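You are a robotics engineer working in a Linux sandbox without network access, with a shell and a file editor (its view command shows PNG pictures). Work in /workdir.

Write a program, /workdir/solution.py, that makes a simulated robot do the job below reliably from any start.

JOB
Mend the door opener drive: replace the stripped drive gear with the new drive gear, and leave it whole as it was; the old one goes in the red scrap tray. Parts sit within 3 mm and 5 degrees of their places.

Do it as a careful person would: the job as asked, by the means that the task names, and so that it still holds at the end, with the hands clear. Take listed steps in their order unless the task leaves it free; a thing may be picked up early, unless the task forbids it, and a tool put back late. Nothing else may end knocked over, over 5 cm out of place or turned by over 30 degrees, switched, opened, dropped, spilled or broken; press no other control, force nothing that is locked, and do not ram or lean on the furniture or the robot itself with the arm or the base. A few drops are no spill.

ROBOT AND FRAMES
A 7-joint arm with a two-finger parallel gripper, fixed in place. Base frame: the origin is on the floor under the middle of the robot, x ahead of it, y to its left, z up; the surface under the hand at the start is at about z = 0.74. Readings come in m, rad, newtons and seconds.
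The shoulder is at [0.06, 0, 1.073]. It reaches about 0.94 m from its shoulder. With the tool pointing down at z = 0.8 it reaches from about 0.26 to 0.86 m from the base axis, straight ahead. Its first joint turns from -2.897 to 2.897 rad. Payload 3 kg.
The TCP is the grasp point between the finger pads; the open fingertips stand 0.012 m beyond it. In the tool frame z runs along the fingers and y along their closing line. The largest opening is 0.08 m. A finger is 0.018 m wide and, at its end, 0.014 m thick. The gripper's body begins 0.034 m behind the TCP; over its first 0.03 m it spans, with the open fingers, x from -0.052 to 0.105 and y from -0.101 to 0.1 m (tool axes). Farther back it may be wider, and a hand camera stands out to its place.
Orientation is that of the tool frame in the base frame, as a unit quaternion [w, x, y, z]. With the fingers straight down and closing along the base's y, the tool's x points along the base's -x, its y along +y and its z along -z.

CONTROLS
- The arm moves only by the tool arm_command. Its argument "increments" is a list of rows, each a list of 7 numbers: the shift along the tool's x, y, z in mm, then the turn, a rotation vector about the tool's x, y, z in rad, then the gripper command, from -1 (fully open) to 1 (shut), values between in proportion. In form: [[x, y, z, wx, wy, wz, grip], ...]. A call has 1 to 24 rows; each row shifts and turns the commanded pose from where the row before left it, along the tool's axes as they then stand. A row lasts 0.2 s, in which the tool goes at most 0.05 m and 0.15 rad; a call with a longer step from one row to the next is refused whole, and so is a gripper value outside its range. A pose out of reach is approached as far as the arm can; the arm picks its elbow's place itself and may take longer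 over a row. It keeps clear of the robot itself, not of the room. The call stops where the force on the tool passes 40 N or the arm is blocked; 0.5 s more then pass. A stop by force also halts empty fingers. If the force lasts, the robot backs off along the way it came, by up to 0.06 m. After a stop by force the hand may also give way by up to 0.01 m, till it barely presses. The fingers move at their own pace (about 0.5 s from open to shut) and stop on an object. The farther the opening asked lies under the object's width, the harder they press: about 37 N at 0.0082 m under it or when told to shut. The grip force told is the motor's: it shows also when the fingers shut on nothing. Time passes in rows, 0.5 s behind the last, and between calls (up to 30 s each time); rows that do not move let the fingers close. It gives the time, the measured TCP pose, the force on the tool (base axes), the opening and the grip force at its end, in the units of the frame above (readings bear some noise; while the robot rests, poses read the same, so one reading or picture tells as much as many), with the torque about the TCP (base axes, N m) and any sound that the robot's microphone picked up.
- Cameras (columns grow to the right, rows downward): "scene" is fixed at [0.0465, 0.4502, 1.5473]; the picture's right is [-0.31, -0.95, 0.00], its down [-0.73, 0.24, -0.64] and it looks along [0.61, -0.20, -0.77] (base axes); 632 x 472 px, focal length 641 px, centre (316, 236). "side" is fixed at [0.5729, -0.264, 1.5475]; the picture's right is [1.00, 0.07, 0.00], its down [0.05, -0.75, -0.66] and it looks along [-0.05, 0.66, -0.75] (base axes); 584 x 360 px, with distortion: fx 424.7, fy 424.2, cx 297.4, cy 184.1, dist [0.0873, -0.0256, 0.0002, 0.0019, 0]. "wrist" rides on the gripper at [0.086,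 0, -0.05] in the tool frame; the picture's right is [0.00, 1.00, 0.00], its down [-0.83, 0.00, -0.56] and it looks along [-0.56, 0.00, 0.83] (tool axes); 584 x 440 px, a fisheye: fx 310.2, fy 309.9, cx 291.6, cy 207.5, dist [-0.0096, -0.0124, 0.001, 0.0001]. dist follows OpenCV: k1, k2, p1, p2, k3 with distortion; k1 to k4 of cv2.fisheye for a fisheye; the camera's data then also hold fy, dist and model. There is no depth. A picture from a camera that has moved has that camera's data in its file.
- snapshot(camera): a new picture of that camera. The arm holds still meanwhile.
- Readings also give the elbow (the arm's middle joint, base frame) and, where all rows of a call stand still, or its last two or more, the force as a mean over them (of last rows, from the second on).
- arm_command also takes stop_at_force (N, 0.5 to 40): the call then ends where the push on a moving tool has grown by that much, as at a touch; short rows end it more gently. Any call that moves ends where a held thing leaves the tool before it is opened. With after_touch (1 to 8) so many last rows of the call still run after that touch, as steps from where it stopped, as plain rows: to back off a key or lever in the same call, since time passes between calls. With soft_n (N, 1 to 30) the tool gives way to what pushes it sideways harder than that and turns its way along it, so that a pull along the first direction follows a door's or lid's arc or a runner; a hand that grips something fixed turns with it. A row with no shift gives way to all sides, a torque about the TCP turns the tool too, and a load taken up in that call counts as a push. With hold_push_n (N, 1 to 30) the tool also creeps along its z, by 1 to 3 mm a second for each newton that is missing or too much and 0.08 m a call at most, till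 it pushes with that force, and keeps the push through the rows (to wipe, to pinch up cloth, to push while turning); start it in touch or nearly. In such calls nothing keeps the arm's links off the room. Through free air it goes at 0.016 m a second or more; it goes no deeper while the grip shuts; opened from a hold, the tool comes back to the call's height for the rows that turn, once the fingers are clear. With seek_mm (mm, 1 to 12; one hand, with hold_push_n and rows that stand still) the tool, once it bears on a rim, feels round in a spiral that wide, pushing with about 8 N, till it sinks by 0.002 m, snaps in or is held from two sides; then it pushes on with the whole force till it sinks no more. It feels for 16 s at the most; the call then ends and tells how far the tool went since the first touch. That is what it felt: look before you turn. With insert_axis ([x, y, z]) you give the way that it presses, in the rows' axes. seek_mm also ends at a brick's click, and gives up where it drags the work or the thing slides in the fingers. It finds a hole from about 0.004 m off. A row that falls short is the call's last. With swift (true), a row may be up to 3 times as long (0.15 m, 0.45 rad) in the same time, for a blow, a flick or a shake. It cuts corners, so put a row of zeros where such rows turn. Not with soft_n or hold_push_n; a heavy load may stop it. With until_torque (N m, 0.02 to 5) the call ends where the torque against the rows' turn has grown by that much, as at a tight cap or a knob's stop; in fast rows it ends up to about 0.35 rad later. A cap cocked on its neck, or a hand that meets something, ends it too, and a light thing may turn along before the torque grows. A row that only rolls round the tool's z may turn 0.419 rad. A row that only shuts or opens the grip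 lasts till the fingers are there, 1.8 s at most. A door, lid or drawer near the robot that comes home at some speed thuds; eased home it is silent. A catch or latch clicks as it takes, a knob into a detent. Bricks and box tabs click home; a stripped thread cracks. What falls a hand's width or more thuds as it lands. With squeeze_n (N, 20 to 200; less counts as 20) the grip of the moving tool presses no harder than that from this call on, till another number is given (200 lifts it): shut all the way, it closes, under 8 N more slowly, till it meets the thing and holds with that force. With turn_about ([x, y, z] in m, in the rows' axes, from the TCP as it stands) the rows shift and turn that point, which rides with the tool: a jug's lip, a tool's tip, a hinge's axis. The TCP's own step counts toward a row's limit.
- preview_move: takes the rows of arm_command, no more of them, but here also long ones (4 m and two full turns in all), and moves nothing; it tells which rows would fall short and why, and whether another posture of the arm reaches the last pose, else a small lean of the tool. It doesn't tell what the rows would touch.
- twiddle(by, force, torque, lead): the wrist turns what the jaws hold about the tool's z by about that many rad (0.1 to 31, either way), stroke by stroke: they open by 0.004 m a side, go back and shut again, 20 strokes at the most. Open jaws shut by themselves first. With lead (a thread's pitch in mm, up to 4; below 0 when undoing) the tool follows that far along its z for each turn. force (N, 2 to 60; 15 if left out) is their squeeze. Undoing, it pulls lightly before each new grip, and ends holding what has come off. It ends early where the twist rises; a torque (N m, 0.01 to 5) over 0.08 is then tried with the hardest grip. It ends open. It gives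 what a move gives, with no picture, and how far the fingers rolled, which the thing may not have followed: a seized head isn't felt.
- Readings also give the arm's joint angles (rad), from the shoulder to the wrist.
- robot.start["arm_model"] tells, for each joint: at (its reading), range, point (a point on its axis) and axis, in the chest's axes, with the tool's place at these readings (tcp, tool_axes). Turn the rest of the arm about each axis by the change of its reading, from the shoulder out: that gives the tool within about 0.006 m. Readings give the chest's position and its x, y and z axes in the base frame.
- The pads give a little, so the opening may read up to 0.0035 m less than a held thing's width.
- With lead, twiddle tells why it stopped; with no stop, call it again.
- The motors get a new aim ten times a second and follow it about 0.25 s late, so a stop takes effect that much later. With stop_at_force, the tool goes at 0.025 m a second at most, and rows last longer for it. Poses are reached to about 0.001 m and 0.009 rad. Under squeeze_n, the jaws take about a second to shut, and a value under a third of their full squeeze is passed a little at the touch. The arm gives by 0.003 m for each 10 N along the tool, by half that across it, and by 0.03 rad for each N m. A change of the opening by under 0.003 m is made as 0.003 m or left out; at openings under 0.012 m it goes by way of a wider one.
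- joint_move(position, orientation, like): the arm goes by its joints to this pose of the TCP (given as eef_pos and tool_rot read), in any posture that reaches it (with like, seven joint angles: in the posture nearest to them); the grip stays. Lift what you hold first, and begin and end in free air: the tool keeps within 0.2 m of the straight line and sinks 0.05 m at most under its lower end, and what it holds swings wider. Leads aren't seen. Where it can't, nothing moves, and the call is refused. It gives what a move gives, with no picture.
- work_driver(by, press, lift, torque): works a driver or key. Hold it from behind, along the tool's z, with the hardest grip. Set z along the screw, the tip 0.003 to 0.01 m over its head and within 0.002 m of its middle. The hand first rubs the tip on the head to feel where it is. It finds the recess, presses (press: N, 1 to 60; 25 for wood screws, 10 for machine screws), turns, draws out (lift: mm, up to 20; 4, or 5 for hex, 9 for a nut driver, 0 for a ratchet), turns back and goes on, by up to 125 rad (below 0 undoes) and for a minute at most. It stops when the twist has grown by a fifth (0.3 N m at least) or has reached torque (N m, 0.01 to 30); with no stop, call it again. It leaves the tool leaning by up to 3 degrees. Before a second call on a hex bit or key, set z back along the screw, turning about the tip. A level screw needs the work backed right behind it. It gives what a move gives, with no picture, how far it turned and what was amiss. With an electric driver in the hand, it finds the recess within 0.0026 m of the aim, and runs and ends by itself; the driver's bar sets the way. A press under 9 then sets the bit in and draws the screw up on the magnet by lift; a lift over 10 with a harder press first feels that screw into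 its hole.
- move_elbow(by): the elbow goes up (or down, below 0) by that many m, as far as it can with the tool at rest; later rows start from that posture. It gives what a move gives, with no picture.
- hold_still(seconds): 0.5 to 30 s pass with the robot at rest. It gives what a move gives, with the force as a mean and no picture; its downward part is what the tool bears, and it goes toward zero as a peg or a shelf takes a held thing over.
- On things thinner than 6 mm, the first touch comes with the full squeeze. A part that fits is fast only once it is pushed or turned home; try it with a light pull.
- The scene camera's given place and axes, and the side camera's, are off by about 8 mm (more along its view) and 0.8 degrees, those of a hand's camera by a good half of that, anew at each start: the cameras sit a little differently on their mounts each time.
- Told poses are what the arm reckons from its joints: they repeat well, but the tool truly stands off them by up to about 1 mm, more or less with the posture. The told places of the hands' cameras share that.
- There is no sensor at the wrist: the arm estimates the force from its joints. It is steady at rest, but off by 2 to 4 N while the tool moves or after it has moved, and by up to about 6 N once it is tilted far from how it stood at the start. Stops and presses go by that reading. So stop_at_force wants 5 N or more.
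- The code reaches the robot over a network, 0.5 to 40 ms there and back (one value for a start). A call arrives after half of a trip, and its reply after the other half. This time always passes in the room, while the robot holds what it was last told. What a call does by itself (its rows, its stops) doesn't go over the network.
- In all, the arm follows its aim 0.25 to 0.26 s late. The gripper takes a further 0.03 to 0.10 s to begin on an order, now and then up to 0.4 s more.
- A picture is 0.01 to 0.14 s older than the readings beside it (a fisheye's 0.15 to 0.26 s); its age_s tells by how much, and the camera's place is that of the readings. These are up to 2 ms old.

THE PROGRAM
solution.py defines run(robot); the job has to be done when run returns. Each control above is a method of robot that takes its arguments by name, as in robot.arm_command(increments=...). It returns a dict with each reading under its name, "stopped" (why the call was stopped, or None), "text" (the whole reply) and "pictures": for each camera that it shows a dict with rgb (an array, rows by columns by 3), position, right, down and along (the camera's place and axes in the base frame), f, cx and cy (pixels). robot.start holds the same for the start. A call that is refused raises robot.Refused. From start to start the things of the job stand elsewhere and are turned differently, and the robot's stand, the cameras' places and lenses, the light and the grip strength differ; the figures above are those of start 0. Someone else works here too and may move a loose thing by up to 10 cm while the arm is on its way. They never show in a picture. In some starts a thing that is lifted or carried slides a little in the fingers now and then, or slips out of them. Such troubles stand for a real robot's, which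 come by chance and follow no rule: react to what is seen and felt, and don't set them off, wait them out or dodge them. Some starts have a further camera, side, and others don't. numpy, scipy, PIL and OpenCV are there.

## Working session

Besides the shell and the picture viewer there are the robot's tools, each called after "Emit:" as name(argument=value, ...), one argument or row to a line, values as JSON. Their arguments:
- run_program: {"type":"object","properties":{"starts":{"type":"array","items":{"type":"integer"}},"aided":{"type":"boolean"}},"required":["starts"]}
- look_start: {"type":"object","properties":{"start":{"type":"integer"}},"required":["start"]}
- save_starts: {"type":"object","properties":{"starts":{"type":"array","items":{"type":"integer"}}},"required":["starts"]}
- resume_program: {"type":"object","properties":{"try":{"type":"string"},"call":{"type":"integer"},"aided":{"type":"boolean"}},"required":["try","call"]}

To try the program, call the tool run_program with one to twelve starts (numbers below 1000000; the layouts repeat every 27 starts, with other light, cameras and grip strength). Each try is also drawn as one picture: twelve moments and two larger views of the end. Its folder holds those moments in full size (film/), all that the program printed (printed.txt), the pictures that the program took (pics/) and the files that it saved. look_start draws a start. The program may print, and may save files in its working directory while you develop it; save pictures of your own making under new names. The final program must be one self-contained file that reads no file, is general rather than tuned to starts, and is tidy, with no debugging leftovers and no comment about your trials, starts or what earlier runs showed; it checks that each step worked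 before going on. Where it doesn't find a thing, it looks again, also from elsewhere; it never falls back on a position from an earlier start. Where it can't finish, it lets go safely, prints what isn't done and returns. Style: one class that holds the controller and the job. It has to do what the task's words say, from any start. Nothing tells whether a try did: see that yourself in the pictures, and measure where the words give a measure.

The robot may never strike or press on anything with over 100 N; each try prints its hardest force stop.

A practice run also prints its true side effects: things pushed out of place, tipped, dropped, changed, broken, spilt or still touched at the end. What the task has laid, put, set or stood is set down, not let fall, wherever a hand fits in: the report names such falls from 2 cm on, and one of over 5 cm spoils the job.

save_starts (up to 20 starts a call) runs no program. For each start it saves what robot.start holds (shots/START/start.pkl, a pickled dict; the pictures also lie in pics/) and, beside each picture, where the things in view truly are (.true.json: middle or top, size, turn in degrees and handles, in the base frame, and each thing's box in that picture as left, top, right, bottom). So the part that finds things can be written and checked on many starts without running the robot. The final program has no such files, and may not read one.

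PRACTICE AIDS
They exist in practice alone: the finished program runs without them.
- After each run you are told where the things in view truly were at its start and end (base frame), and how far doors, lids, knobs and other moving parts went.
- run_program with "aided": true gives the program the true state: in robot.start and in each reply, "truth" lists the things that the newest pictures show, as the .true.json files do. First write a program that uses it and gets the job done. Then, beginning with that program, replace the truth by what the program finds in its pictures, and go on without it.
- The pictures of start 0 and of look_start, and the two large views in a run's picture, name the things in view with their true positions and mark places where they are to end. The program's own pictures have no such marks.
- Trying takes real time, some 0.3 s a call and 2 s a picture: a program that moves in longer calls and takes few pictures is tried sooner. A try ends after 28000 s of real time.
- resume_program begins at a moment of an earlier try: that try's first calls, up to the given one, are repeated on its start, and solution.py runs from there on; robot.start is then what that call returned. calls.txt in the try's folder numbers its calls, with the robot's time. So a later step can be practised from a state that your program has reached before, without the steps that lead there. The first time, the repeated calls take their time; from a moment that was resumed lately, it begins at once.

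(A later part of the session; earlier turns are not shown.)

Emit:
run_program(
  starts=[1000,1001,1002,1003,1004,1005,1006,1007,1008,1009,1010,1011],
)

```text
start 1000: the program ran to its end; ended at 360 s after 181 calls; force stops 0; side effects: none; picture: runs/039_start1000/film.png
truly, at the start (base frame, m): new drive gear middle [0.425, 0.734, 0.756], turned -157.0 degrees; shaft collar middle [0.53, 0.502, 0.831], turned -45.0 degrees; limit gear middle [0.53, 0.502, 0.849], turned -45.0 degrees; retainer cap middle [0.53, 0.502, 0.869], turned -45.0 degrees; stripped drive gear middle [0.53, 0.502, 0.806], turned -135.0 degrees; red scrap tray top [0.731, 0.228, 0.744], turned -23.0 degrees
truly, at the end (base frame, m): new drive gear middle [0.53, 0.503, 0.806], turned -134.0 degrees; shaft collar middle [0.53, 0.503, 0.831], turned -45.0 degrees; limit gear middle [0.53, 0.502, 0.849], turned -44.0 degrees; retainer cap middle [0.53, 0.502, 0.869], turned -46.0 degrees; stripped drive gear middle [0.726, 0.231, 0.76], turned -141.0 degrees; red scrap tray top [0.731, 0.228, 0.744], turned -23.0 degrees; scrap tray middle [0.731, 0.228, 0.754], turned -23.0 degrees; leaflet middle [0.774, 0.637, 0.873], turned -44.0 degrees
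The drive is mended and the stripped gear is in the scrap tray.

start 1001: the program ran to its end; ended at 399 s after 200 calls; force stops 0; side effects: none; picture: runs/039_start1001/film.png
truly, at the start (base frame, m): new drive gear middle [0.393, 0.642, 0.756], turned 93.0 degrees; limit gear middle [0.495, 0.396, 0.849], turned -45.0 degrees; retainer cap middle [0.495, 0.396, 0.869], turned -45.0 degrees; stripped drive gear middle [0.495, 0.396, 0.806], turned -135.0 degrees; red scrap tray top [0.684, 0.145, 0.744], turned -51.0 degrees
truly, at the end (base frame, m): new drive gear middle [0.495, 0.396, 0.806], turned -136.0 degrees; shaft collar middle [0.495, 0.396, 0.831], turned -46.0 degrees; limit gear middle [0.495, 0.396, 0.849], turned -46.0 degrees; retainer cap middle [0.495, 0.396, 0.869], turned -46.0 degrees; stripped drive gear middle [0.678, 0.147, 0.76], turned -136.0 degrees; red scrap tray top [0.684, 0.145, 0.744], turned -51.0 degrees; scrap tray middle [0.684, 0.145, 0.754], turned -51.0 degrees; leaflet middle [0.742, 0.524, 0.873], turned -27.0 degrees
Trying again: the shaft collar slipped out of the fingers.
The drive is mended and the stripped gear is in the scrap tray.

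start 1002: the program ran to its end; ended at 367 s after 186 calls; force stops 0; side effects: none; picture: runs/039_start1002/film.png
truly, at the start (base frame, m): new drive gear middle [0.493, 0.526, 0.756], turned 101.0 degrees; shaft collar middle [0.672, 0.431, 0.831], turned -45.0 degrees; limit gear middle [0.672, 0.431, 0.849], turned -45.0 degrees; retainer cap middle [0.672, 0.431, 0.869], turned -45.0 degrees; stripped drive gear middle [0.672, 0.431, 0.806], turned -135.0 degrees; red scrap tray top [0.798, 0.185, 0.744], turned -42.0 degrees
truly, at the end (base frame, m): new drive gear middle [0.672, 0.431, 0.806], turned -135.0 degrees; shaft collar middle [0.672, 0.432, 0.831], turned -45.0 degrees; limit gear middle [0.672, 0.432, 0.849], turned -44.0 degrees; retainer cap middle [0.672, 0.431, 0.869], turned -45.0 degrees; stripped drive gear middle [0.799, 0.187, 0.76], turned -106.0 degrees; red scrap tray top [0.798, 0.185, 0.744], turned -42.0 degrees; scrap tray middle [0.798, 0.185, 0.754], turned -42.0 degrees
The drive is mended and the stripped gear is in the scrap tray.

start 1003: the program ran to its end; ended at 364 s after 190 calls; force stops 0; side effects: none; picture: runs/039_start1003/film.png
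truly, at the start (base frame, m): new drive gear middle [0.388, 0.424, 0.756], turned -67.0 degrees; shaft collar middle [0.495, 0.467, 0.831], turned -45.0 degrees; limit gear middle [0.495, 0.467, 0.849], turned -45.0 degrees; retainer cap middle [0.495, 0.467, 0.869], turned -45.0 degrees; stripped drive gear middle [0.495, 0.467, 0.806], turned -135.0 degrees; red scrap tray top [0.635, 0.2, 0.744], turned -35.0 degrees
truly, at the end (base frame, m): new drive gear middle [0.495, 0.467, 0.806], turned -135.0 degrees; shaft collar middle [0.496, 0.467, 0.831], turned -46.0 degrees; limit gear middle [0.496, 0.467, 0.849], turned -45.0 degrees; retainer cap middle [0.495, 0.467, 0.869], turned -45.0 degrees; stripped drive gear middle [0.635, 0.198, 0.76], turned -140.0 degrees; red scrap tray top [0.635, 0.2, 0.744], turned -35.0 degrees; scrap tray middle [0.635, 0.2, 0.754], turned -35.0 degrees; leaflet middle [0.753, 0.565, 0.873], turned -38.0 degrees
The drive is mended and the stripped gear is in the scrap tray.

start 1004: the program ran to its end; ended at 508 s after 248 calls; force stops 0; side effects: none; picture: runs/039_start1004/film.png
truly, at the start (base frame, m): new drive gear middle [0.304, 0.499, 0.756], turned -146.0 degrees; shaft collar middle [0.46, 0.361, 0.831], turned -45.0 degrees; limit gear middle [0.46, 0.361, 0.849], turned -45.0 degrees; retainer cap middle [0.46, 0.361, 0.869], turned -45.0 degrees; stripped drive gear middle [0.46, 0.361, 0.806], turned -135.0 degrees; red scrap tray top [0.617, 0.104, 0.744], turned -73.0 degrees; scrap tray middle [0.617, 0.104, 0.754], turned -73.0 degrees
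truly, at the end (base frame, m): new drive gear middle [0.46, 0.36, 0.806], turned -135.0 degrees; shaft collar middle [0.46, 0.361, 0.831], turned -45.0 degrees; limit gear middle [0.46, 0.361, 0.849], turned -45.0 degrees; retainer cap middle [0.46, 0.361, 0.869], turned 50.0 degrees; stripped drive gear middle [0.618, 0.104, 0.76], turned -129.0 degrees; red scrap tray top [0.617, 0.104, 0.744], turned -73.0 degrees; scrap tray middle [0.617, 0.104, 0.754], turned -73.0 degrees
Trying again: the retainer cap slipped out of the fingers.
The drive is mended and the stripped gear is in the scrap tray.

start 1005: the program ran to its end; ended at 404 s after 198 calls; force stops 0; side effects: none; picture: runs/039_start1005/film.png
truly, at the start (base frame, m): new drive gear middle [0.467, 0.543, 0.756], turned 115.0 degrees; shaft collar middle [0.601, 0.431, 0.831], turned -45.0 degrees; limit gear middle [0.601, 0.431, 0.849], turned -45.0 degrees; retainer cap middle [0.601, 0.431, 0.869], turned -45.0 degrees; stripped drive gear middle [0.601, 0.431, 0.806], turned -135.0 degrees; red scrap tray top [0.802, 0.212, 0.744], turned -40.0 degrees
truly, at the end (base frame, m): new drive gear middle [0.601, 0.431, 0.806], turned -135.0 degrees; shaft collar middle [0.602, 0.431, 0.831], turned -45.0 degrees; limit gear middle [0.602, 0.431, 0.849], turned 61.0 degrees; retainer cap middle [0.601, 0.431, 0.869], turned -44.0 degrees; stripped drive gear middle [0.799, 0.214, 0.76], turned 16.0 degrees; red scrap tray top [0.802, 0.212, 0.744], turned -40.0 degrees; scrap tray middle [0.802, 0.212, 0.754], turned -40.0 degrees
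Trying again: something is in the way of the limit gear.
The drive is mended and the stripped gear is in the scrap tray.

start 1006: the program ran to its end; ended at 339 s after 174 calls; force stops 0; side effects: none; picture: runs/039_start1006/film.png
truly, at the start (base frame, m): new drive gear middle [0.421, 0.633, 0.756], turned -67.0 degrees; shaft collar middle [0.495, 0.467, 0.831], turned -45.0 degrees; limit gear middle [0.495, 0.467, 0.849], turned -45.0 degrees; retainer cap middle [0.495, 0.467, 0.869], turned -45.0 degrees; stripped drive gear middle [0.495, 0.467, 0.806], turned -135.0 degrees; red scrap tray top [0.659, 0.213, 0.744], turned -38.0 degrees
truly, at the end (base frame, m): new drive gear middle [0.495, 0.467, 0.806], turned -134.0 degrees; shaft collar middle [0.495, 0.467, 0.831], turned -45.0 degrees; limit gear middle [0.495, 0.467, 0.849], turned -45.0 degrees; retainer cap middle [0.495, 0.467, 0.869], turned -45.0 degrees; stripped drive gear middle [0.659, 0.211, 0.76], turned -131.0 degrees; red scrap tray top [0.659, 0.213, 0.744], turned -38.0 degrees; scrap tray middle [0.659, 0.213, 0.754], turned -38.0 degrees; leaflet middle [0.767, 0.564, 0.873], turned -52.0 degrees
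The drive is mended and the stripped gear is in the scrap tray.

start 1007: the program ran to its end; ended at 393 s after 200 calls; force stops 0; side effects: none; picture: runs/039_start1007/film.png
truly, at the start (base frame, m): new drive gear middle [0.441, 0.443, 0.756], turned 107.0 degrees; shaft collar middle [0.566, 0.396, 0.831], turned -45.0 degrees; limit gear middle [0.566, 0.396, 0.849], turned -45.0 degrees; retainer cap middle [0.566, 0.396, 0.869], turned -45.0 degrees; stripped drive gear middle [0.566, 0.396, 0.806], turned -135.0 degrees; red scrap tray top [0.778, 0.142, 0.744], turned -38.0 degrees
truly, at the end (base frame, m): new drive gear middle [0.566, 0.396, 0.806], turned -135.0 degrees; shaft collar middle [0.566, 0.396, 0.831], turned -45.0 degrees; limit gear middle [0.566, 0.397, 0.849], turned -45.0 degrees; retainer cap middle [0.566, 0.396, 0.869], turned -46.0 degrees; stripped drive gear middle [0.777, 0.141, 0.76], turned -139.0 degrees; red scrap tray top [0.778, 0.142, 0.744], turned -38.0 degrees; scrap tray middle [0.778, 0.142, 0.754], turned -38.0 degrees
Trying again: the retainer cap is not where it was.
The drive is mended and the stripped gear is in the scrap tray.

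start 1008: the program ran to its end; ended at 480 s after 236 calls; force stops 0; side effects: none; picture: runs/039_start1008/film.png
truly, at the start (base frame, m): new drive gear middle [0.398, 0.523, 0.756], turned 147.0 degrees; shaft collar middle [0.495, 0.325, 0.831], turned -45.0 degrees; limit gear middle [0.495, 0.325, 0.849], turned -45.0 degrees; retainer cap middle [0.495, 0.325, 0.869], turned -45.0 degrees; stripped drive gear middle [0.495, 0.325, 0.806], turned -135.0 degrees; red scrap tray top [0.675, 0.051, 0.744], turned -15.0 degrees; leaflet middle [0.713, 0.53, 0.873], turned -39.0 degrees
truly, at the end (base frame, m): new drive gear middle [0.495, 0.326, 0.806], turned -136.0 degrees; shaft collar middle [0.495, 0.325, 0.831], turned -45.0 degrees; limit gear middle [0.495, 0.325, 0.849], turned -45.0 degrees; retainer cap middle [0.495, 0.325, 0.869], turned -46.0 degrees; stripped drive gear middle [0.675, 0.052, 0.76], turned -135.0 degrees; red scrap tray top [0.675, 0.051, 0.744], turned -15.0 degrees; scrap tray middle [0.675, 0.051, 0.754], turned -15.0 degrees
Trying again: the new drive gear slipped out of the fingers.
Trying again: the new drive gear slipped out of the fingers.
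The drive is mended and the stripped gear is in the scrap tray.

start 1009: the program ran to its end; ended at 362 s after 180 calls; force stops 0; side effects: none; picture: runs/039_start1009/film.png
truly, at the start (base frame, m): new drive gear middle [0.405, 0.398, 0.756], turned 41.0 degrees; shaft collar middle [0.53, 0.431, 0.831], turned -45.0 degrees; limit gear middle [0.53, 0.431, 0.849], turned -45.0 degrees; retainer cap middle [0.53, 0.431, 0.869], turned -45.0 degrees; stripped drive gear middle [0.53, 0.431, 0.806], turned -135.0 degrees; red scrap tray top [0.677, 0.2, 0.744], turned -32.0 degrees
truly, at the end (base frame, m): new drive gear middle [0.531, 0.432, 0.806], turned -135.0 degrees; shaft collar middle [0.531, 0.431, 0.831], turned -45.0 degrees; limit gear middle [0.53, 0.432, 0.849], turned -45.0 degrees; retainer cap middle [0.53, 0.431, 0.869], turned -45.0 degrees; stripped drive gear middle [0.677, 0.201, 0.76], turned 88.0 degrees; red scrap tray top [0.677, 0.2, 0.744], turned -32.0 degrees; scrap tray middle [0.677, 0.2, 0.754], turned -32.0 degrees; leaflet middle [0.825, 0.58, 0.873], turned -33.0 degrees
The drive is mended and the stripped gear is in the scrap tray.

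start 1010: the program ran to its end; ended at 382 s after 192 calls; force stops 0; side effects: none; picture: runs/039_start1010/film.png
truly, at the start (base frame, m): new drive gear middle [0.483, 0.327, 0.756], turned -19.0 degrees; shaft collar middle [0.566, 0.396, 0.831], turned -45.0 degrees; limit gear middle [0.566, 0.396, 0.849], turned -45.0 degrees; retainer cap middle [0.566, 0.396, 0.869], turned -45.0 degrees; stripped drive gear middle [0.566, 0.396, 0.806], turned -135.0 degrees; red scrap tray top [0.674, 0.144, 0.744], turned -46.0 degrees
truly, at the end (base frame, m): new drive gear middle [0.566, 0.396, 0.806], turned -134.0 degrees; shaft collar middle [0.566, 0.396, 0.831], turned -45.0 degrees; limit gear middle [0.566, 0.395, 0.849], turned -45.0 degrees; retainer cap middle [0.566, 0.396, 0.869], turned -63.0 degrees; stripped drive gear middle [0.671, 0.145, 0.76], turned 94.0 degrees; red scrap tray top [0.674, 0.144, 0.744], turned -46.0 degrees; scrap tray middle [0.674, 0.144, 0.754], turned -46.0 degrees
Trying again: the retainer cap is not where it was.
The drive is mended and the stripped gear is in the scrap tray.

start 1011: the program ran to its end; ended at 339 s after 174 calls; force stops 0; side effects: none; picture: runs/039_start1011/film.png
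truly, at the start (base frame, m): new drive gear middle [0.465, 0.692, 0.756], turned -105.0 degrees; shaft collar middle [0.495, 0.467, 0.831], turned -45.0 degrees; limit gear middle [0.495, 0.467, 0.849], turned -45.0 degrees; retainer cap middle [0.495, 0.467, 0.869], turned -45.0 degrees; stripped drive gear middle [0.495, 0.467, 0.806], turned -135.0 degrees; red scrap tray top [0.645, 0.222, 0.744], turned -47.0 degrees
truly, at the end (base frame, m): new drive gear middle [0.495, 0.467, 0.806], turned -136.0 degrees; shaft collar middle [0.495, 0.467, 0.831], turned -45.0 degrees; limit gear middle [0.495, 0.467, 0.849], turned -45.0 degrees; retainer cap middle [0.495, 0.467, 0.869], turned -46.0 degrees; stripped drive gear middle [0.64, 0.226, 0.76], turned 111.0 degrees; red scrap tray top [0.645, 0.222, 0.744], turned -47.0 degrees; scrap tray middle [0.645, 0.222, 0.754], turned -47.0 degrees; leaflet middle [0.77, 0.593, 0.873], turned -38.0 degrees
The drive is mended and the stripped gear is in the scrap tray.
```

View /workdir/runs/039_start1005/film.png

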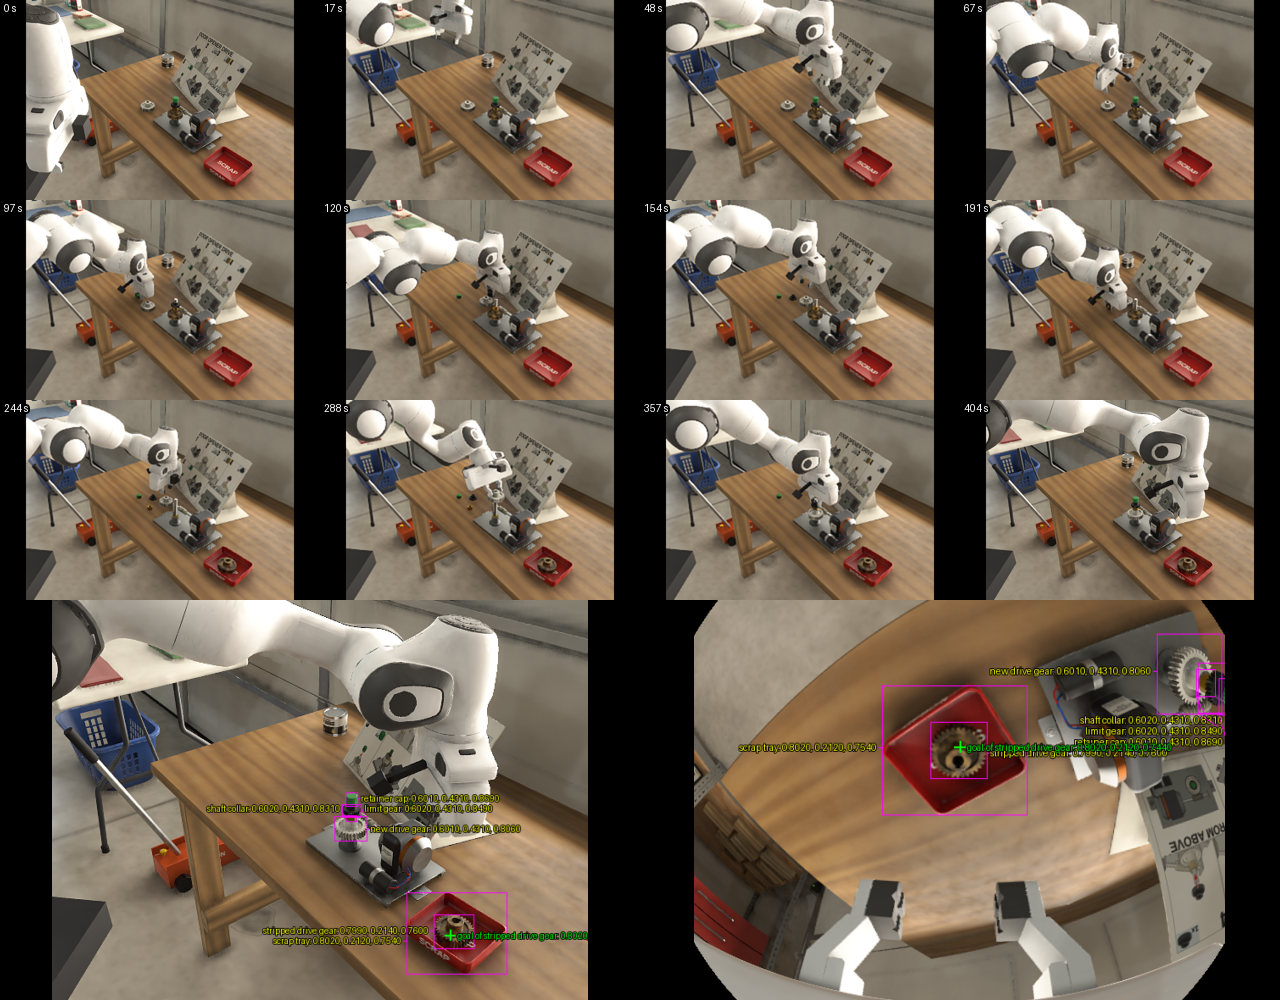

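```bash
cd /workdir; ls runs/039_start1005; sed -n 30,75p runs/039_start1005/calls.txt | cut -c1-260
```

```text
calls.txt
film
film.png
pics
printed.txt
solution.py
30 67.5 s arm_command
31 67.5 s snapshot
32 77.6 s arm_command
33 77.6 s snapshot
34 79.6 s arm_command
35 81.2 s arm_command
36 81.9 s arm_command
37 85.0 s arm_command
38 90.8 s arm_command
39 92.7 s arm_command
40 94.3 s arm_command
41 97.1 s arm_command
42 98.3 s arm_command
43 100.3 s arm_command
44 100.3 s snapshot
45 104.0 s arm_command
46 104.1 s snapshot
47 105.5 s arm_command
48 107.6 s arm_command
49 108.8 s arm_command
50 112.8 s arm_command
51 118.7 s arm_command
52 119.8 s arm_command
53 121.0 s arm_command
54 122.3 s arm_command
55 124.0 s arm_command
56 129.3 s arm_command
57 130.9 s arm_command
58 133.9 s arm_command
59 134.6 s arm_command
60 136.5 s arm_command
61 136.6 s snapshot
62 141.1 s arm_command
63 141.1 s snapshot
64 143.5 s arm_command
65 143.6 s snapshot
66 146.1 s arm_command
67 146.1 s snapshot
68 147.4 s arm_command
69 150.3 s arm_command
70 150.3 s snapshot
71 154.4 s arm_command
72 154.4 s snapshot
73 159.4 s arm_command
74 159.4 s snapshot
75 167.7 s arm_command
```

```bash
cd /workdir; ls runs/039_start1005/film runs/039_start1005/pics | tr '\n' ' '; python - <<'E'
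import glob, cv2, numpy as np
fs=sorted(glob.glob('runs/039_start1005/film/*'))
ims=[cv2.imread(f) for f in fs if f.endswith(('.png','.jpg'))]
print([i.shape for i in ims])
sel=[ims[i] for i in (3,4,5,6)]
sel=[cv2.resize(i[140:360,200:480],None,fx=2.2,fy=2.2,interpolation=cv2.INTER_CUBIC) for i in sel]
cv2.imwrite('m1005.png',np.vstack([np.hstack(sel[:2]),np.hstack(sel[2:])]))
E
```

```text
runs/039_start1005/film: 00_0s.png 01_17s.png 02_48s.png 03_67s.png 04_97s.png 05_120s.png 06_154s.png 07_191s.png 08_244s.png 09_288s.png 10_357s.png 11_404s.png  runs/039_start1005/pics: 000_scene.json 000_scene.png 000_side.json 000_side.png 000_wrist.json 000_wrist.png 003_wrist.json 003_wrist.png 005_wrist.json 005_wrist.png 008_wrist.json 008_wrist.png 012_wrist.json 012_wrist.png 014_wrist.json 014_wrist.png 017_wrist.json 017_wrist.png 019_wrist.json 019_wrist.png 023_wrist.json 023_wrist.png 026_wrist.json 026_wrist.png 028_wrist.json 028_wrist.png 031_wrist.json 031_wrist.png 033_wrist.json 033_wrist.png 038_wrist.json 038_wrist.png 041_wrist.json 041_wrist.png 044_wrist.json 044_wrist.png 058_wrist.json 058_wrist.png 061_wrist.json 061_wrist.png 080_wrist.json 080_wrist.png 082_wrist.json 082_wrist.png 084_wrist.json 084_wrist.png 087_wrist.json 087_wrist.png 090_wrist.json 090_wrist.png 093_wrist.json 093_wrist.png 095_wrist.json 095_wrist.png 098_wrist.json 098_wrist.png 113_wrist.json 113_wrist.png 115_wrist.json 115_wrist.png 125_wrist.json 125_wrist.png 131_wrist.json 131_wrist.png 133_wrist.json 133_wrist.png 135_wrist.json 135_wrist.png 138_wrist.json 138_wrist.png 150_wrist.json 150_wrist.png 152_wrist.json 152_wrist.png 155_wrist.json 155_wrist.png 162_wrist.json 162_wrist.png 171_wrist.json 171_wrist.png 173_wrist.json 173_wrist.png 181_wrist.json 181_wrist.png 187_wrist.json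 187_wrist.png 189_wrist.json 189_wrist.png 200_wrist.json 200_wrist.png 207_wrist.json 207_wrist.png 209_wrist.json 209_wrist.png 217_wrist.json 217_wrist.png 229_wrist.json 229_wrist.png 232_wrist.json 232_wrist.png 234_wrist.json 234_wrist.png [(400, 640, 3), (400, 640, 3), (400, 640, 3), (400, 640, 3), (400, 640, 3), (400, 640, 3), (400, 640, 3), (400, 640, 3), (400, 640, 3), (400, 640, 3), (400, 640, 3), (400, 640, 3)]
```

View /workdir/m1005.png

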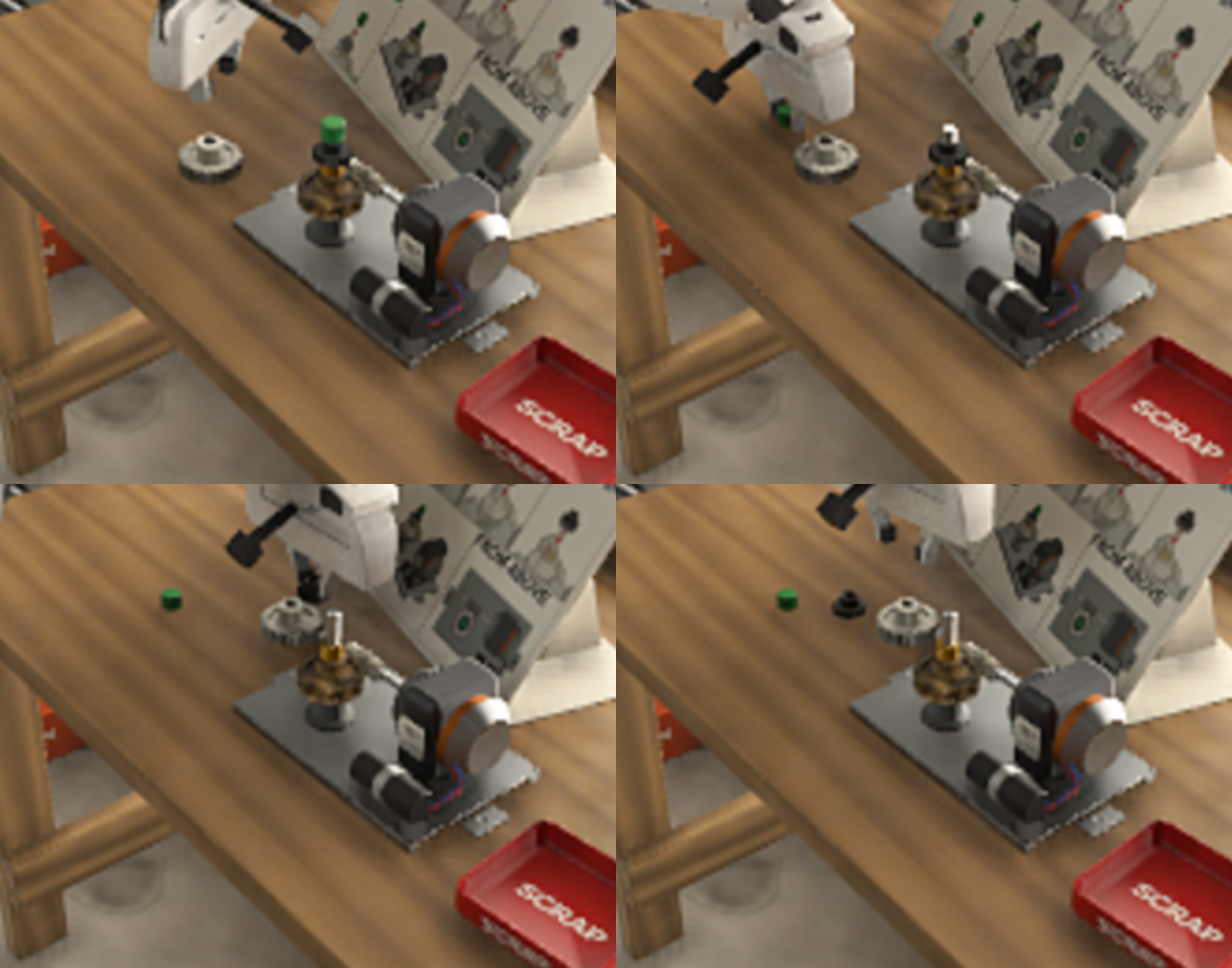

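Emit:
run_program(
  starts=[1012,1013,1014,1015,1016,1017,1018,1019],
)

```text
start 1012: the program ran to its end; ended at 378 s after 186 calls; force stops 0; side effects: none; picture: runs/040_start1012/film.png
truly, at the start (base frame, m): new drive gear middle [0.504, 0.584, 0.756], turned 2.0 degrees; shaft collar middle [0.601, 0.431, 0.831], turned -45.0 degrees; limit gear middle [0.601, 0.431, 0.849], turned -45.0 degrees; retainer cap middle [0.601, 0.431, 0.869], turned -45.0 degrees; stripped drive gear middle [0.601, 0.431, 0.806], turned -135.0 degrees; red scrap tray top [0.793, 0.147, 0.744], turned -72.0 degrees
truly, at the end (base frame, m): new drive gear middle [0.602, 0.432, 0.806], turned -136.0 degrees; shaft collar middle [0.601, 0.432, 0.831], turned -46.0 degrees; limit gear middle [0.601, 0.431, 0.849], turned -45.0 degrees; retainer cap middle [0.601, 0.431, 0.869], turned -45.0 degrees; stripped drive gear middle [0.792, 0.145, 0.76], turned -139.0 degrees; red scrap tray top [0.793, 0.147, 0.744], turned -72.0 degrees; scrap tray middle [0.793, 0.147, 0.754], turned -72.0 degrees
The drive is mended and the stripped gear is in the scrap tray.

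start 1013: the program ran to its end; ended at 435 s after 213 calls; force stops 0; side effects: none; picture: runs/040_start1013/film.png
truly, at the start (base frame, m): new drive gear middle [0.424, 0.465, 0.756], turned -154.0 degrees; shaft collar middle [0.566, 0.396, 0.831], turned -45.0 degrees; limit gear middle [0.566, 0.396, 0.849], turned -45.0 degrees; retainer cap middle [0.566, 0.396, 0.869], turned -45.0 degrees; stripped drive gear middle [0.566, 0.396, 0.806], turned -135.0 degrees; red scrap tray top [0.801, 0.242, 0.744], turned -42.0 degrees
truly, at the end (base frame, m): new drive gear middle [0.565, 0.396, 0.806], turned -136.0 degrees; shaft collar middle [0.566, 0.396, 0.831], turned 50.0 degrees; limit gear middle [0.565, 0.396, 0.849], turned -44.0 degrees; retainer cap middle [0.566, 0.396, 0.869], turned -45.0 degrees; stripped drive gear middle [0.803, 0.241, 0.76], turned 18.0 degrees; red scrap tray top [0.801, 0.242, 0.744], turned -42.0 degrees; scrap tray middle [0.801, 0.242, 0.754], turned -42.0 degrees; leaflet middle [0.765, 0.608, 0.873], turned -31.0 degrees
Trying again: the shaft collar slipped out of the fingers.
The drive is mended and the stripped gear is in the scrap tray.

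start 1014: the program ran to its end; ended at 371 s after 190 calls; force stops 0; side effects: none; picture: runs/040_start1014/film.png
truly, at the start (base frame, m): new drive gear middle [0.34, 0.609, 0.756], turned -29.0 degrees; shaft collar middle [0.53, 0.502, 0.831], turned -45.0 degrees; limit gear middle [0.53, 0.502, 0.849], turned -45.0 degrees; retainer cap middle [0.53, 0.502, 0.869], turned -45.0 degrees; stripped drive gear middle [0.53, 0.502, 0.806], turned -135.0 degrees; red scrap tray top [0.764, 0.3, 0.744], turned -52.0 degrees; scrap tray middle [0.764, 0.3, 0.754], turned -52.0 degrees
truly, at the end (base frame, m): new drive gear middle [0.531, 0.502, 0.806], turned -134.0 degrees; shaft collar middle [0.531, 0.502, 0.831], turned -45.0 degrees; limit gear middle [0.53, 0.502, 0.849], turned -46.0 degrees; retainer cap middle [0.53, 0.502, 0.869], turned -45.0 degrees; stripped drive gear middle [0.76, 0.301, 0.76], turned -66.0 degrees; red scrap tray top [0.764, 0.3, 0.744], turned -52.0 degrees; scrap tray middle [0.764, 0.3, 0.754], turned -52.0 degrees; leaflet middle [0.79, 0.619, 0.873], turned -30.0 degrees
The drive is mended and the stripped gear is in the scrap tray.

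start 1015: the program ran to its end; ended at 371 s after 189 calls; force stops 0; side effects: none; picture: runs/040_start1015/film.png
truly, at the start (base frame, m): new drive gear middle [0.442, 0.615, 0.756], turned -156.0 degrees; shaft collar middle [0.566, 0.467, 0.831], turned -45.0 degrees; limit gear middle [0.566, 0.467, 0.849], turned -45.0 degrees; retainer cap middle [0.566, 0.467, 0.869], turned -45.0 degrees; stripped drive gear middle [0.566, 0.467, 0.806], turned -135.0 degrees; red scrap tray top [0.754, 0.205, 0.744], turned -45.0 degrees
truly, at the end (base frame, m): new drive gear middle [0.566, 0.466, 0.806], turned -136.0 degrees; shaft collar middle [0.566, 0.467, 0.831], turned -45.0 degrees; limit gear middle [0.566, 0.467, 0.849], turned -45.0 degrees; retainer cap middle [0.566, 0.467, 0.869], turned -44.0 degrees; stripped drive gear middle [0.751, 0.205, 0.76], turned -134.0 degrees; red scrap tray top [0.754, 0.205, 0.744], turned -45.0 degrees; scrap tray middle [0.754, 0.205, 0.754], turned -45.0 degrees
The drive is mended and the stripped gear is in the scrap tray.

start 1016: the program ran to its end; ended at 598 s after 232 calls; force stops 1, the hardest at 51 N; side effects: none; picture: runs/040_start1016/film.png
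truly, at the start (base frame, m): new drive gear middle [0.295, 0.553, 0.756], turned -148.0 degrees; shaft collar middle [0.46, 0.431, 0.831], turned -45.0 degrees; limit gear middle [0.46, 0.431, 0.849], turned -45.0 degrees; retainer cap middle [0.46, 0.431, 0.869], turned -45.0 degrees; stripped drive gear middle [0.46, 0.431, 0.806], turned -135.0 degrees; red scrap tray top [0.598, 0.199, 0.744], turned -68.0 degrees; scrap tray middle [0.598, 0.199, 0.754], turned -68.0 degrees
truly, at the end (base frame, m): new drive gear middle [0.295, 0.553, 0.756], turned -148.0 degrees; shaft collar middle [0.326, 0.637, 0.748], turned -46.0 degrees; limit gear middle [0.439, 0.591, 0.75], turned -45.0 degrees; retainer cap middle [0.382, 0.603, 0.748], turned -46.0 degrees; stripped drive gear middle [0.449, 0.314, 0.761], turned -48.0 degrees; red scrap tray top [0.598, 0.199, 0.744], turned -68.0 degrees
Trying again: the shaft collar slipped out of the fingers.
Trying again: the stripped drive gear slipped out of the fingers.
Stopped: the stripped drive gear is lost. Not done: scrap the stripped drive gear, lay out the retainer cap, lay out the limit gear, lay out the shaft collar, fit the new drive gear, fit the shaft collar, fit the limit gear, fit the retainer cap, check on the stripped drive gear

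start 1017: the program ran to its end; ended at 329 s after 162 calls; force stops 0; side effects: none; picture: runs/040_start1017/film.png
truly, at the start (base frame, m): new drive gear middle [0.492, 0.18, 0.756], turned -177.0 degrees; shaft collar middle [0.58, -0.02, 0.831], turned -90.0 degrees; limit gear middle [0.58, -0.02, 0.849], turned -90.0 degrees; retainer cap middle [0.58, -0.02, 0.869], turned -90.0 degrees; stripped drive gear middle [0.58, -0.02, 0.806], turned -180.0 degrees; red scrap tray top [0.524, -0.347, 0.744], turned -120.0 degrees
truly, at the end (base frame, m): new drive gear middle [0.58, -0.02, 0.806], turned 179.0 degrees; shaft collar middle [0.581, -0.02, 0.831], turned -91.0 degrees; limit gear middle [0.58, -0.02, 0.849], turned -91.0 degrees; retainer cap middle [0.58, -0.02, 0.869], turned -90.0 degrees; stripped drive gear middle [0.525, -0.341, 0.76], turned -177.0 degrees; red scrap tray top [0.524, -0.347, 0.744], turned -120.0 degrees; scrap tray middle [0.524, -0.347, 0.754], turned -120.0 degrees
The drive is mended and the stripped gear is in the scrap tray.

start 1018: the program ran to its end; ended at 344 s after 169 calls; force stops 0; side effects: none; picture: runs/040_start1018/film.png
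truly, at the start (base frame, m): new drive gear middle [0.324, 0.652, 0.756], turned -144.0 degrees; shaft collar middle [0.566, 0.467, 0.831], turned -45.0 degrees; limit gear middle [0.566, 0.467, 0.849], turned -45.0 degrees; retainer cap middle [0.566, 0.467, 0.869], turned -45.0 degrees; stripped drive gear middle [0.566, 0.467, 0.806], turned -135.0 degrees; red scrap tray top [0.725, 0.206, 0.744], turned -7.0 degrees
truly, at the end (base frame, m): new drive gear middle [0.566, 0.467, 0.806], turned -136.0 degrees; shaft collar middle [0.566, 0.467, 0.831], turned -45.0 degrees; limit gear middle [0.566, 0.467, 0.849], turned -45.0 degrees; retainer cap middle [0.566, 0.467, 0.869], turned -49.0 degrees; stripped drive gear middle [0.723, 0.211, 0.76], turned -133.0 degrees; red scrap tray top [0.725, 0.206, 0.744], turned -7.0 degrees; scrap tray middle [0.725, 0.206, 0.754], turned -7.0 degrees
Trying again: the retainer cap slipped out of the fingers.
The drive is mended and the stripped gear is in the scrap tray.

start 1019: the program ran to its end; ended at 364 s after 182 calls; force stops 0; side effects: none; picture: runs/040_start1019/film.png
truly, at the start (base frame, m): new drive gear middle [0.488, 0.611, 0.756], turned -38.0 degrees; shaft collar middle [0.566, 0.396, 0.831], turned -45.0 degrees; limit gear middle [0.566, 0.396, 0.849], turned -45.0 degrees; retainer cap middle [0.566, 0.396, 0.869], turned -45.0 degrees; stripped drive gear middle [0.566, 0.396, 0.806], turned -135.0 degrees; red scrap tray top [0.745, 0.127, 0.744], turned -76.0 degrees
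truly, at the end (base frame, m): new drive gear middle [0.566, 0.396, 0.806], turned -135.0 degrees; shaft collar middle [0.566, 0.396, 0.831], turned -45.0 degrees; limit gear middle [0.566, 0.396, 0.849], turned -45.0 degrees; retainer cap middle [0.566, 0.396, 0.869], turned -45.0 degrees; stripped drive gear middle [0.743, 0.126, 0.76], turned -139.0 degrees; red scrap tray top [0.745, 0.127, 0.744], turned -76.0 degrees; scrap tray middle [0.745, 0.127, 0.754], turned -76.0 degrees; leaflet middle [0.83, 0.512, 0.873], turned -35.0 degrees
The drive is mended and the stripped gear is in the scrap tray.
```

Emit:
run_program(
  starts=[1020,1021,1022,1023,1024,1025,1026],
)

```text
start 1020: the program ran to its end; ended at 416 s after 198 calls; force stops 0; side effects: none; picture: runs/041_start1020/film.png
truly, at the start (base frame, m): new drive gear middle [0.44, 0.736, 0.756], turned 87.0 degrees; shaft collar middle [0.46, 0.431, 0.831], turned -45.0 degrees; limit gear middle [0.46, 0.431, 0.849], turned -45.0 degrees; retainer cap middle [0.46, 0.431, 0.869], turned -45.0 degrees; stripped drive gear middle [0.46, 0.431, 0.806], turned -135.0 degrees; red scrap tray top [0.68, 0.175, 0.744], turned -36.0 degrees
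truly, at the end (base frame, m): new drive gear middle [0.46, 0.431, 0.806], turned -134.0 degrees; shaft collar middle [0.46, 0.431, 0.831], turned 30.0 degrees; limit gear middle [0.46, 0.431, 0.849], turned -45.0 degrees; retainer cap middle [0.46, 0.431, 0.869], turned -46.0 degrees; stripped drive gear middle [0.679, 0.174, 0.76], turned -144.0 degrees; red scrap tray top [0.68, 0.175, 0.744], turned -36.0 degrees; scrap tray middle [0.68, 0.175, 0.754], turned -36.0 degrees
Trying again: the shaft collar slipped out of the fingers.
Trying again: the new drive gear slipped out of the fingers.
The drive is mended and the stripped gear is in the scrap tray.

start 1021: the program ran to its end; ended at 382 s after 190 calls; force stops 0; side effects: none; picture: runs/041_start1021/film.png
truly, at the start (base frame, m): new drive gear middle [0.321, 0.511, 0.756], turned -33.0 degrees; shaft collar middle [0.495, 0.467, 0.831], turned -45.0 degrees; limit gear middle [0.495, 0.467, 0.849], turned -45.0 degrees; retainer cap middle [0.495, 0.467, 0.869], turned -45.0 degrees; stripped drive gear middle [0.495, 0.467, 0.806], turned -135.0 degrees; red scrap tray top [0.705, 0.269, 0.744], turned -43.0 degrees
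truly, at the end (base frame, m): new drive gear middle [0.495, 0.466, 0.806], turned -135.0 degrees; shaft collar middle [0.495, 0.467, 0.831], turned -45.0 degrees; limit gear middle [0.495, 0.467, 0.849], turned -45.0 degrees; retainer cap middle [0.495, 0.467, 0.869], turned -45.0 degrees; stripped drive gear middle [0.706, 0.268, 0.76], turned 53.0 degrees; red scrap tray top [0.705, 0.269, 0.744], turned -43.0 degrees; scrap tray middle [0.705, 0.269, 0.754], turned -43.0 degrees; leaflet middle [0.722, 0.665, 0.873], turned -25.0 degrees
Trying again: the new drive gear slipped out of the fingers.
The drive is mended and the stripped gear is in the scrap tray.

start 1022: the program ran to its end; ended at 496 s after 237 calls; force stops 0; side effects: none; picture: runs/041_start1022/film.png
truly, at the start (base frame, m): new drive gear middle [0.529, 0.568, 0.756], turned -130.0 degrees; shaft collar middle [0.495, 0.396, 0.831], turned -45.0 degrees; limit gear middle [0.495, 0.396, 0.849], turned -45.0 degrees; retainer cap middle [0.495, 0.396, 0.869], turned -45.0 degrees; stripped drive gear middle [0.495, 0.396, 0.806], turned -135.0 degrees; red scrap tray top [0.733, 0.219, 0.744], turned -10.0 degrees
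truly, at the end (base frame, m): new drive gear middle [0.495, 0.395, 0.806], turned -136.0 degrees; shaft collar middle [0.496, 0.396, 0.831], turned -45.0 degrees; limit gear middle [0.496, 0.396, 0.849], turned 55.0 degrees; retainer cap middle [0.495, 0.396, 0.869], turned -45.0 degrees; stripped drive gear middle [0.733, 0.218, 0.76], turned 104.0 degrees; red scrap tray top [0.733, 0.219, 0.744], turned -10.0 degrees; scrap tray middle [0.733, 0.219, 0.754], turned -10.0 degrees; leaflet middle [0.808, 0.569, 0.873], turned -47.0 degrees
Trying again: the stripped drive gear slipped out of the fingers.
Trying again: the limit gear slipped out of the fingers.
The drive is mended and the stripped gear is in the scrap tray.

start 1023: the program ran to its end; ended at 364 s after 183 calls; force stops 0; side effects: none; picture: runs/041_start1023/film.png
truly, at the start (base frame, m): new drive gear middle [0.444, 0.459, 0.756], turned 105.0 degrees; shaft collar middle [0.566, 0.396, 0.831], turned -45.0 degrees; limit gear middle [0.566, 0.396, 0.849], turned -45.0 degrees; retainer cap middle [0.566, 0.396, 0.869], turned -45.0 degrees; stripped drive gear middle [0.566, 0.396, 0.806], turned -135.0 degrees; red scrap tray top [0.756, 0.187, 0.744], turned -64.0 degrees
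truly, at the end (base frame, m): new drive gear middle [0.566, 0.396, 0.806], turned -138.0 degrees; shaft collar middle [0.566, 0.397, 0.831], turned -45.0 degrees; limit gear middle [0.566, 0.396, 0.849], turned -45.0 degrees; retainer cap middle [0.566, 0.396, 0.869], turned -45.0 degrees; stripped drive gear middle [0.755, 0.185, 0.76], turned 34.0 degrees; red scrap tray top [0.756, 0.187, 0.744], turned -64.0 degrees; scrap tray middle [0.756, 0.187, 0.754], turned -64.0 degrees; leaflet middle [0.722, 0.589, 0.873], turned -35.0 degrees
The drive is mended and the stripped gear is in the scrap tray.

start 1024: the program ran to its end; ended at 372 s after 183 calls; force stops 0; side effects: none; picture: runs/041_start1024/film.png
truly, at the start (base frame, m): new drive gear middle [0.316, 0.571, 0.756], turned 12.0 degrees; shaft collar middle [0.389, 0.431, 0.831], turned -45.0 degrees; limit gear middle [0.389, 0.431, 0.849], turned -45.0 degrees; retainer cap middle [0.389, 0.431, 0.869], turned -45.0 degrees; stripped drive gear middle [0.389, 0.431, 0.806], turned -135.0 degrees; red scrap tray top [0.661, 0.219, 0.744], turned -47.0 degrees
truly, at the end (base frame, m): new drive gear middle [0.389, 0.431, 0.806], turned -134.0 degrees; shaft collar middle [0.389, 0.431, 0.831], turned -45.0 degrees; limit gear middle [0.389, 0.431, 0.849], turned -45.0 degrees; retainer cap middle [0.389, 0.431, 0.869], turned -44.0 degrees; stripped drive gear middle [0.657, 0.222, 0.76], turned -140.0 degrees; red scrap tray top [0.661, 0.219, 0.744], turned -47.0 degrees; scrap tray middle [0.661, 0.219, 0.754], turned -47.0 degrees
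The drive is mended and the stripped gear is in the scrap tray.

start 1025: the program ran to its end; ended at 368 s after 185 calls; force stops 0; side effects: none; picture: runs/041_start1025/film.png
truly, at the start (base frame, m): new drive gear middle [0.461, 0.667, 0.756], turned -120.0 degrees; shaft collar middle [0.495, 0.396, 0.831], turned -45.0 degrees; limit gear middle [0.495, 0.396, 0.849], turned -45.0 degrees; retainer cap middle [0.495, 0.396, 0.869], turned -45.0 degrees; stripped drive gear middle [0.495, 0.396, 0.806], turned -135.0 degrees; red scrap tray top [0.718, 0.153, 0.744], turned -30.0 degrees
truly, at the end (base frame, m): new drive gear middle [0.495, 0.396, 0.806], turned -134.0 degrees; shaft collar middle [0.495, 0.396, 0.831], turned -45.0 degrees; limit gear middle [0.495, 0.396, 0.849], turned -45.0 degrees; retainer cap middle [0.495, 0.396, 0.869], turned -14.0 degrees; stripped drive gear middle [0.714, 0.153, 0.76], turned -137.0 degrees; red scrap tray top [0.718, 0.153, 0.744], turned -30.0 degrees; scrap tray middle [0.718, 0.153, 0.754], turned -30.0 degrees; leaflet middle [0.772, 0.487, 0.873], turned -28.0 degrees
Trying again: the retainer cap slipped out of the fingers.
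The drive is mended and the stripped gear is in the scrap tray.

start 1026: the program ran to its end; ended at 401 s after 199 calls; force stops 0; side effects: none; picture: runs/041_start1026/film.png
truly, at the start (base frame, m): new drive gear middle [0.52, 0.56, 0.756], turned 30.0 degrees; shaft collar middle [0.495, 0.325, 0.831], turned -45.0 degrees; limit gear middle [0.495, 0.325, 0.849], turned -45.0 degrees; retainer cap middle [0.495, 0.325, 0.869], turned -45.0 degrees; stripped drive gear middle [0.495, 0.325, 0.806], turned -135.0 degrees; red scrap tray top [0.688, 0.13, 0.744], turned -54.0 degrees; scrap tray middle [0.688, 0.13, 0.754], turned -54.0 degrees
truly, at the end (base frame, m): new drive gear middle [0.495, 0.325, 0.806], turned -136.0 degrees; shaft collar middle [0.495, 0.326, 0.831], turned -45.0 degrees; limit gear middle [0.495, 0.325, 0.849], turned -65.0 degrees; retainer cap middle [0.495, 0.325, 0.869], turned -45.0 degrees; stripped drive gear middle [0.69, 0.129, 0.76], turned 122.0 degrees; red scrap tray top [0.688, 0.13, 0.744], turned -54.0 degrees; scrap tray middle [0.688, 0.13, 0.754], turned -54.0 degrees; leaflet middle [0.827, 0.455, 0.873], turned -52.0 degrees
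Trying again: the limit gear slipped out of the fingers.
The drive is mended and the stripped gear is in the scrap tray.
```

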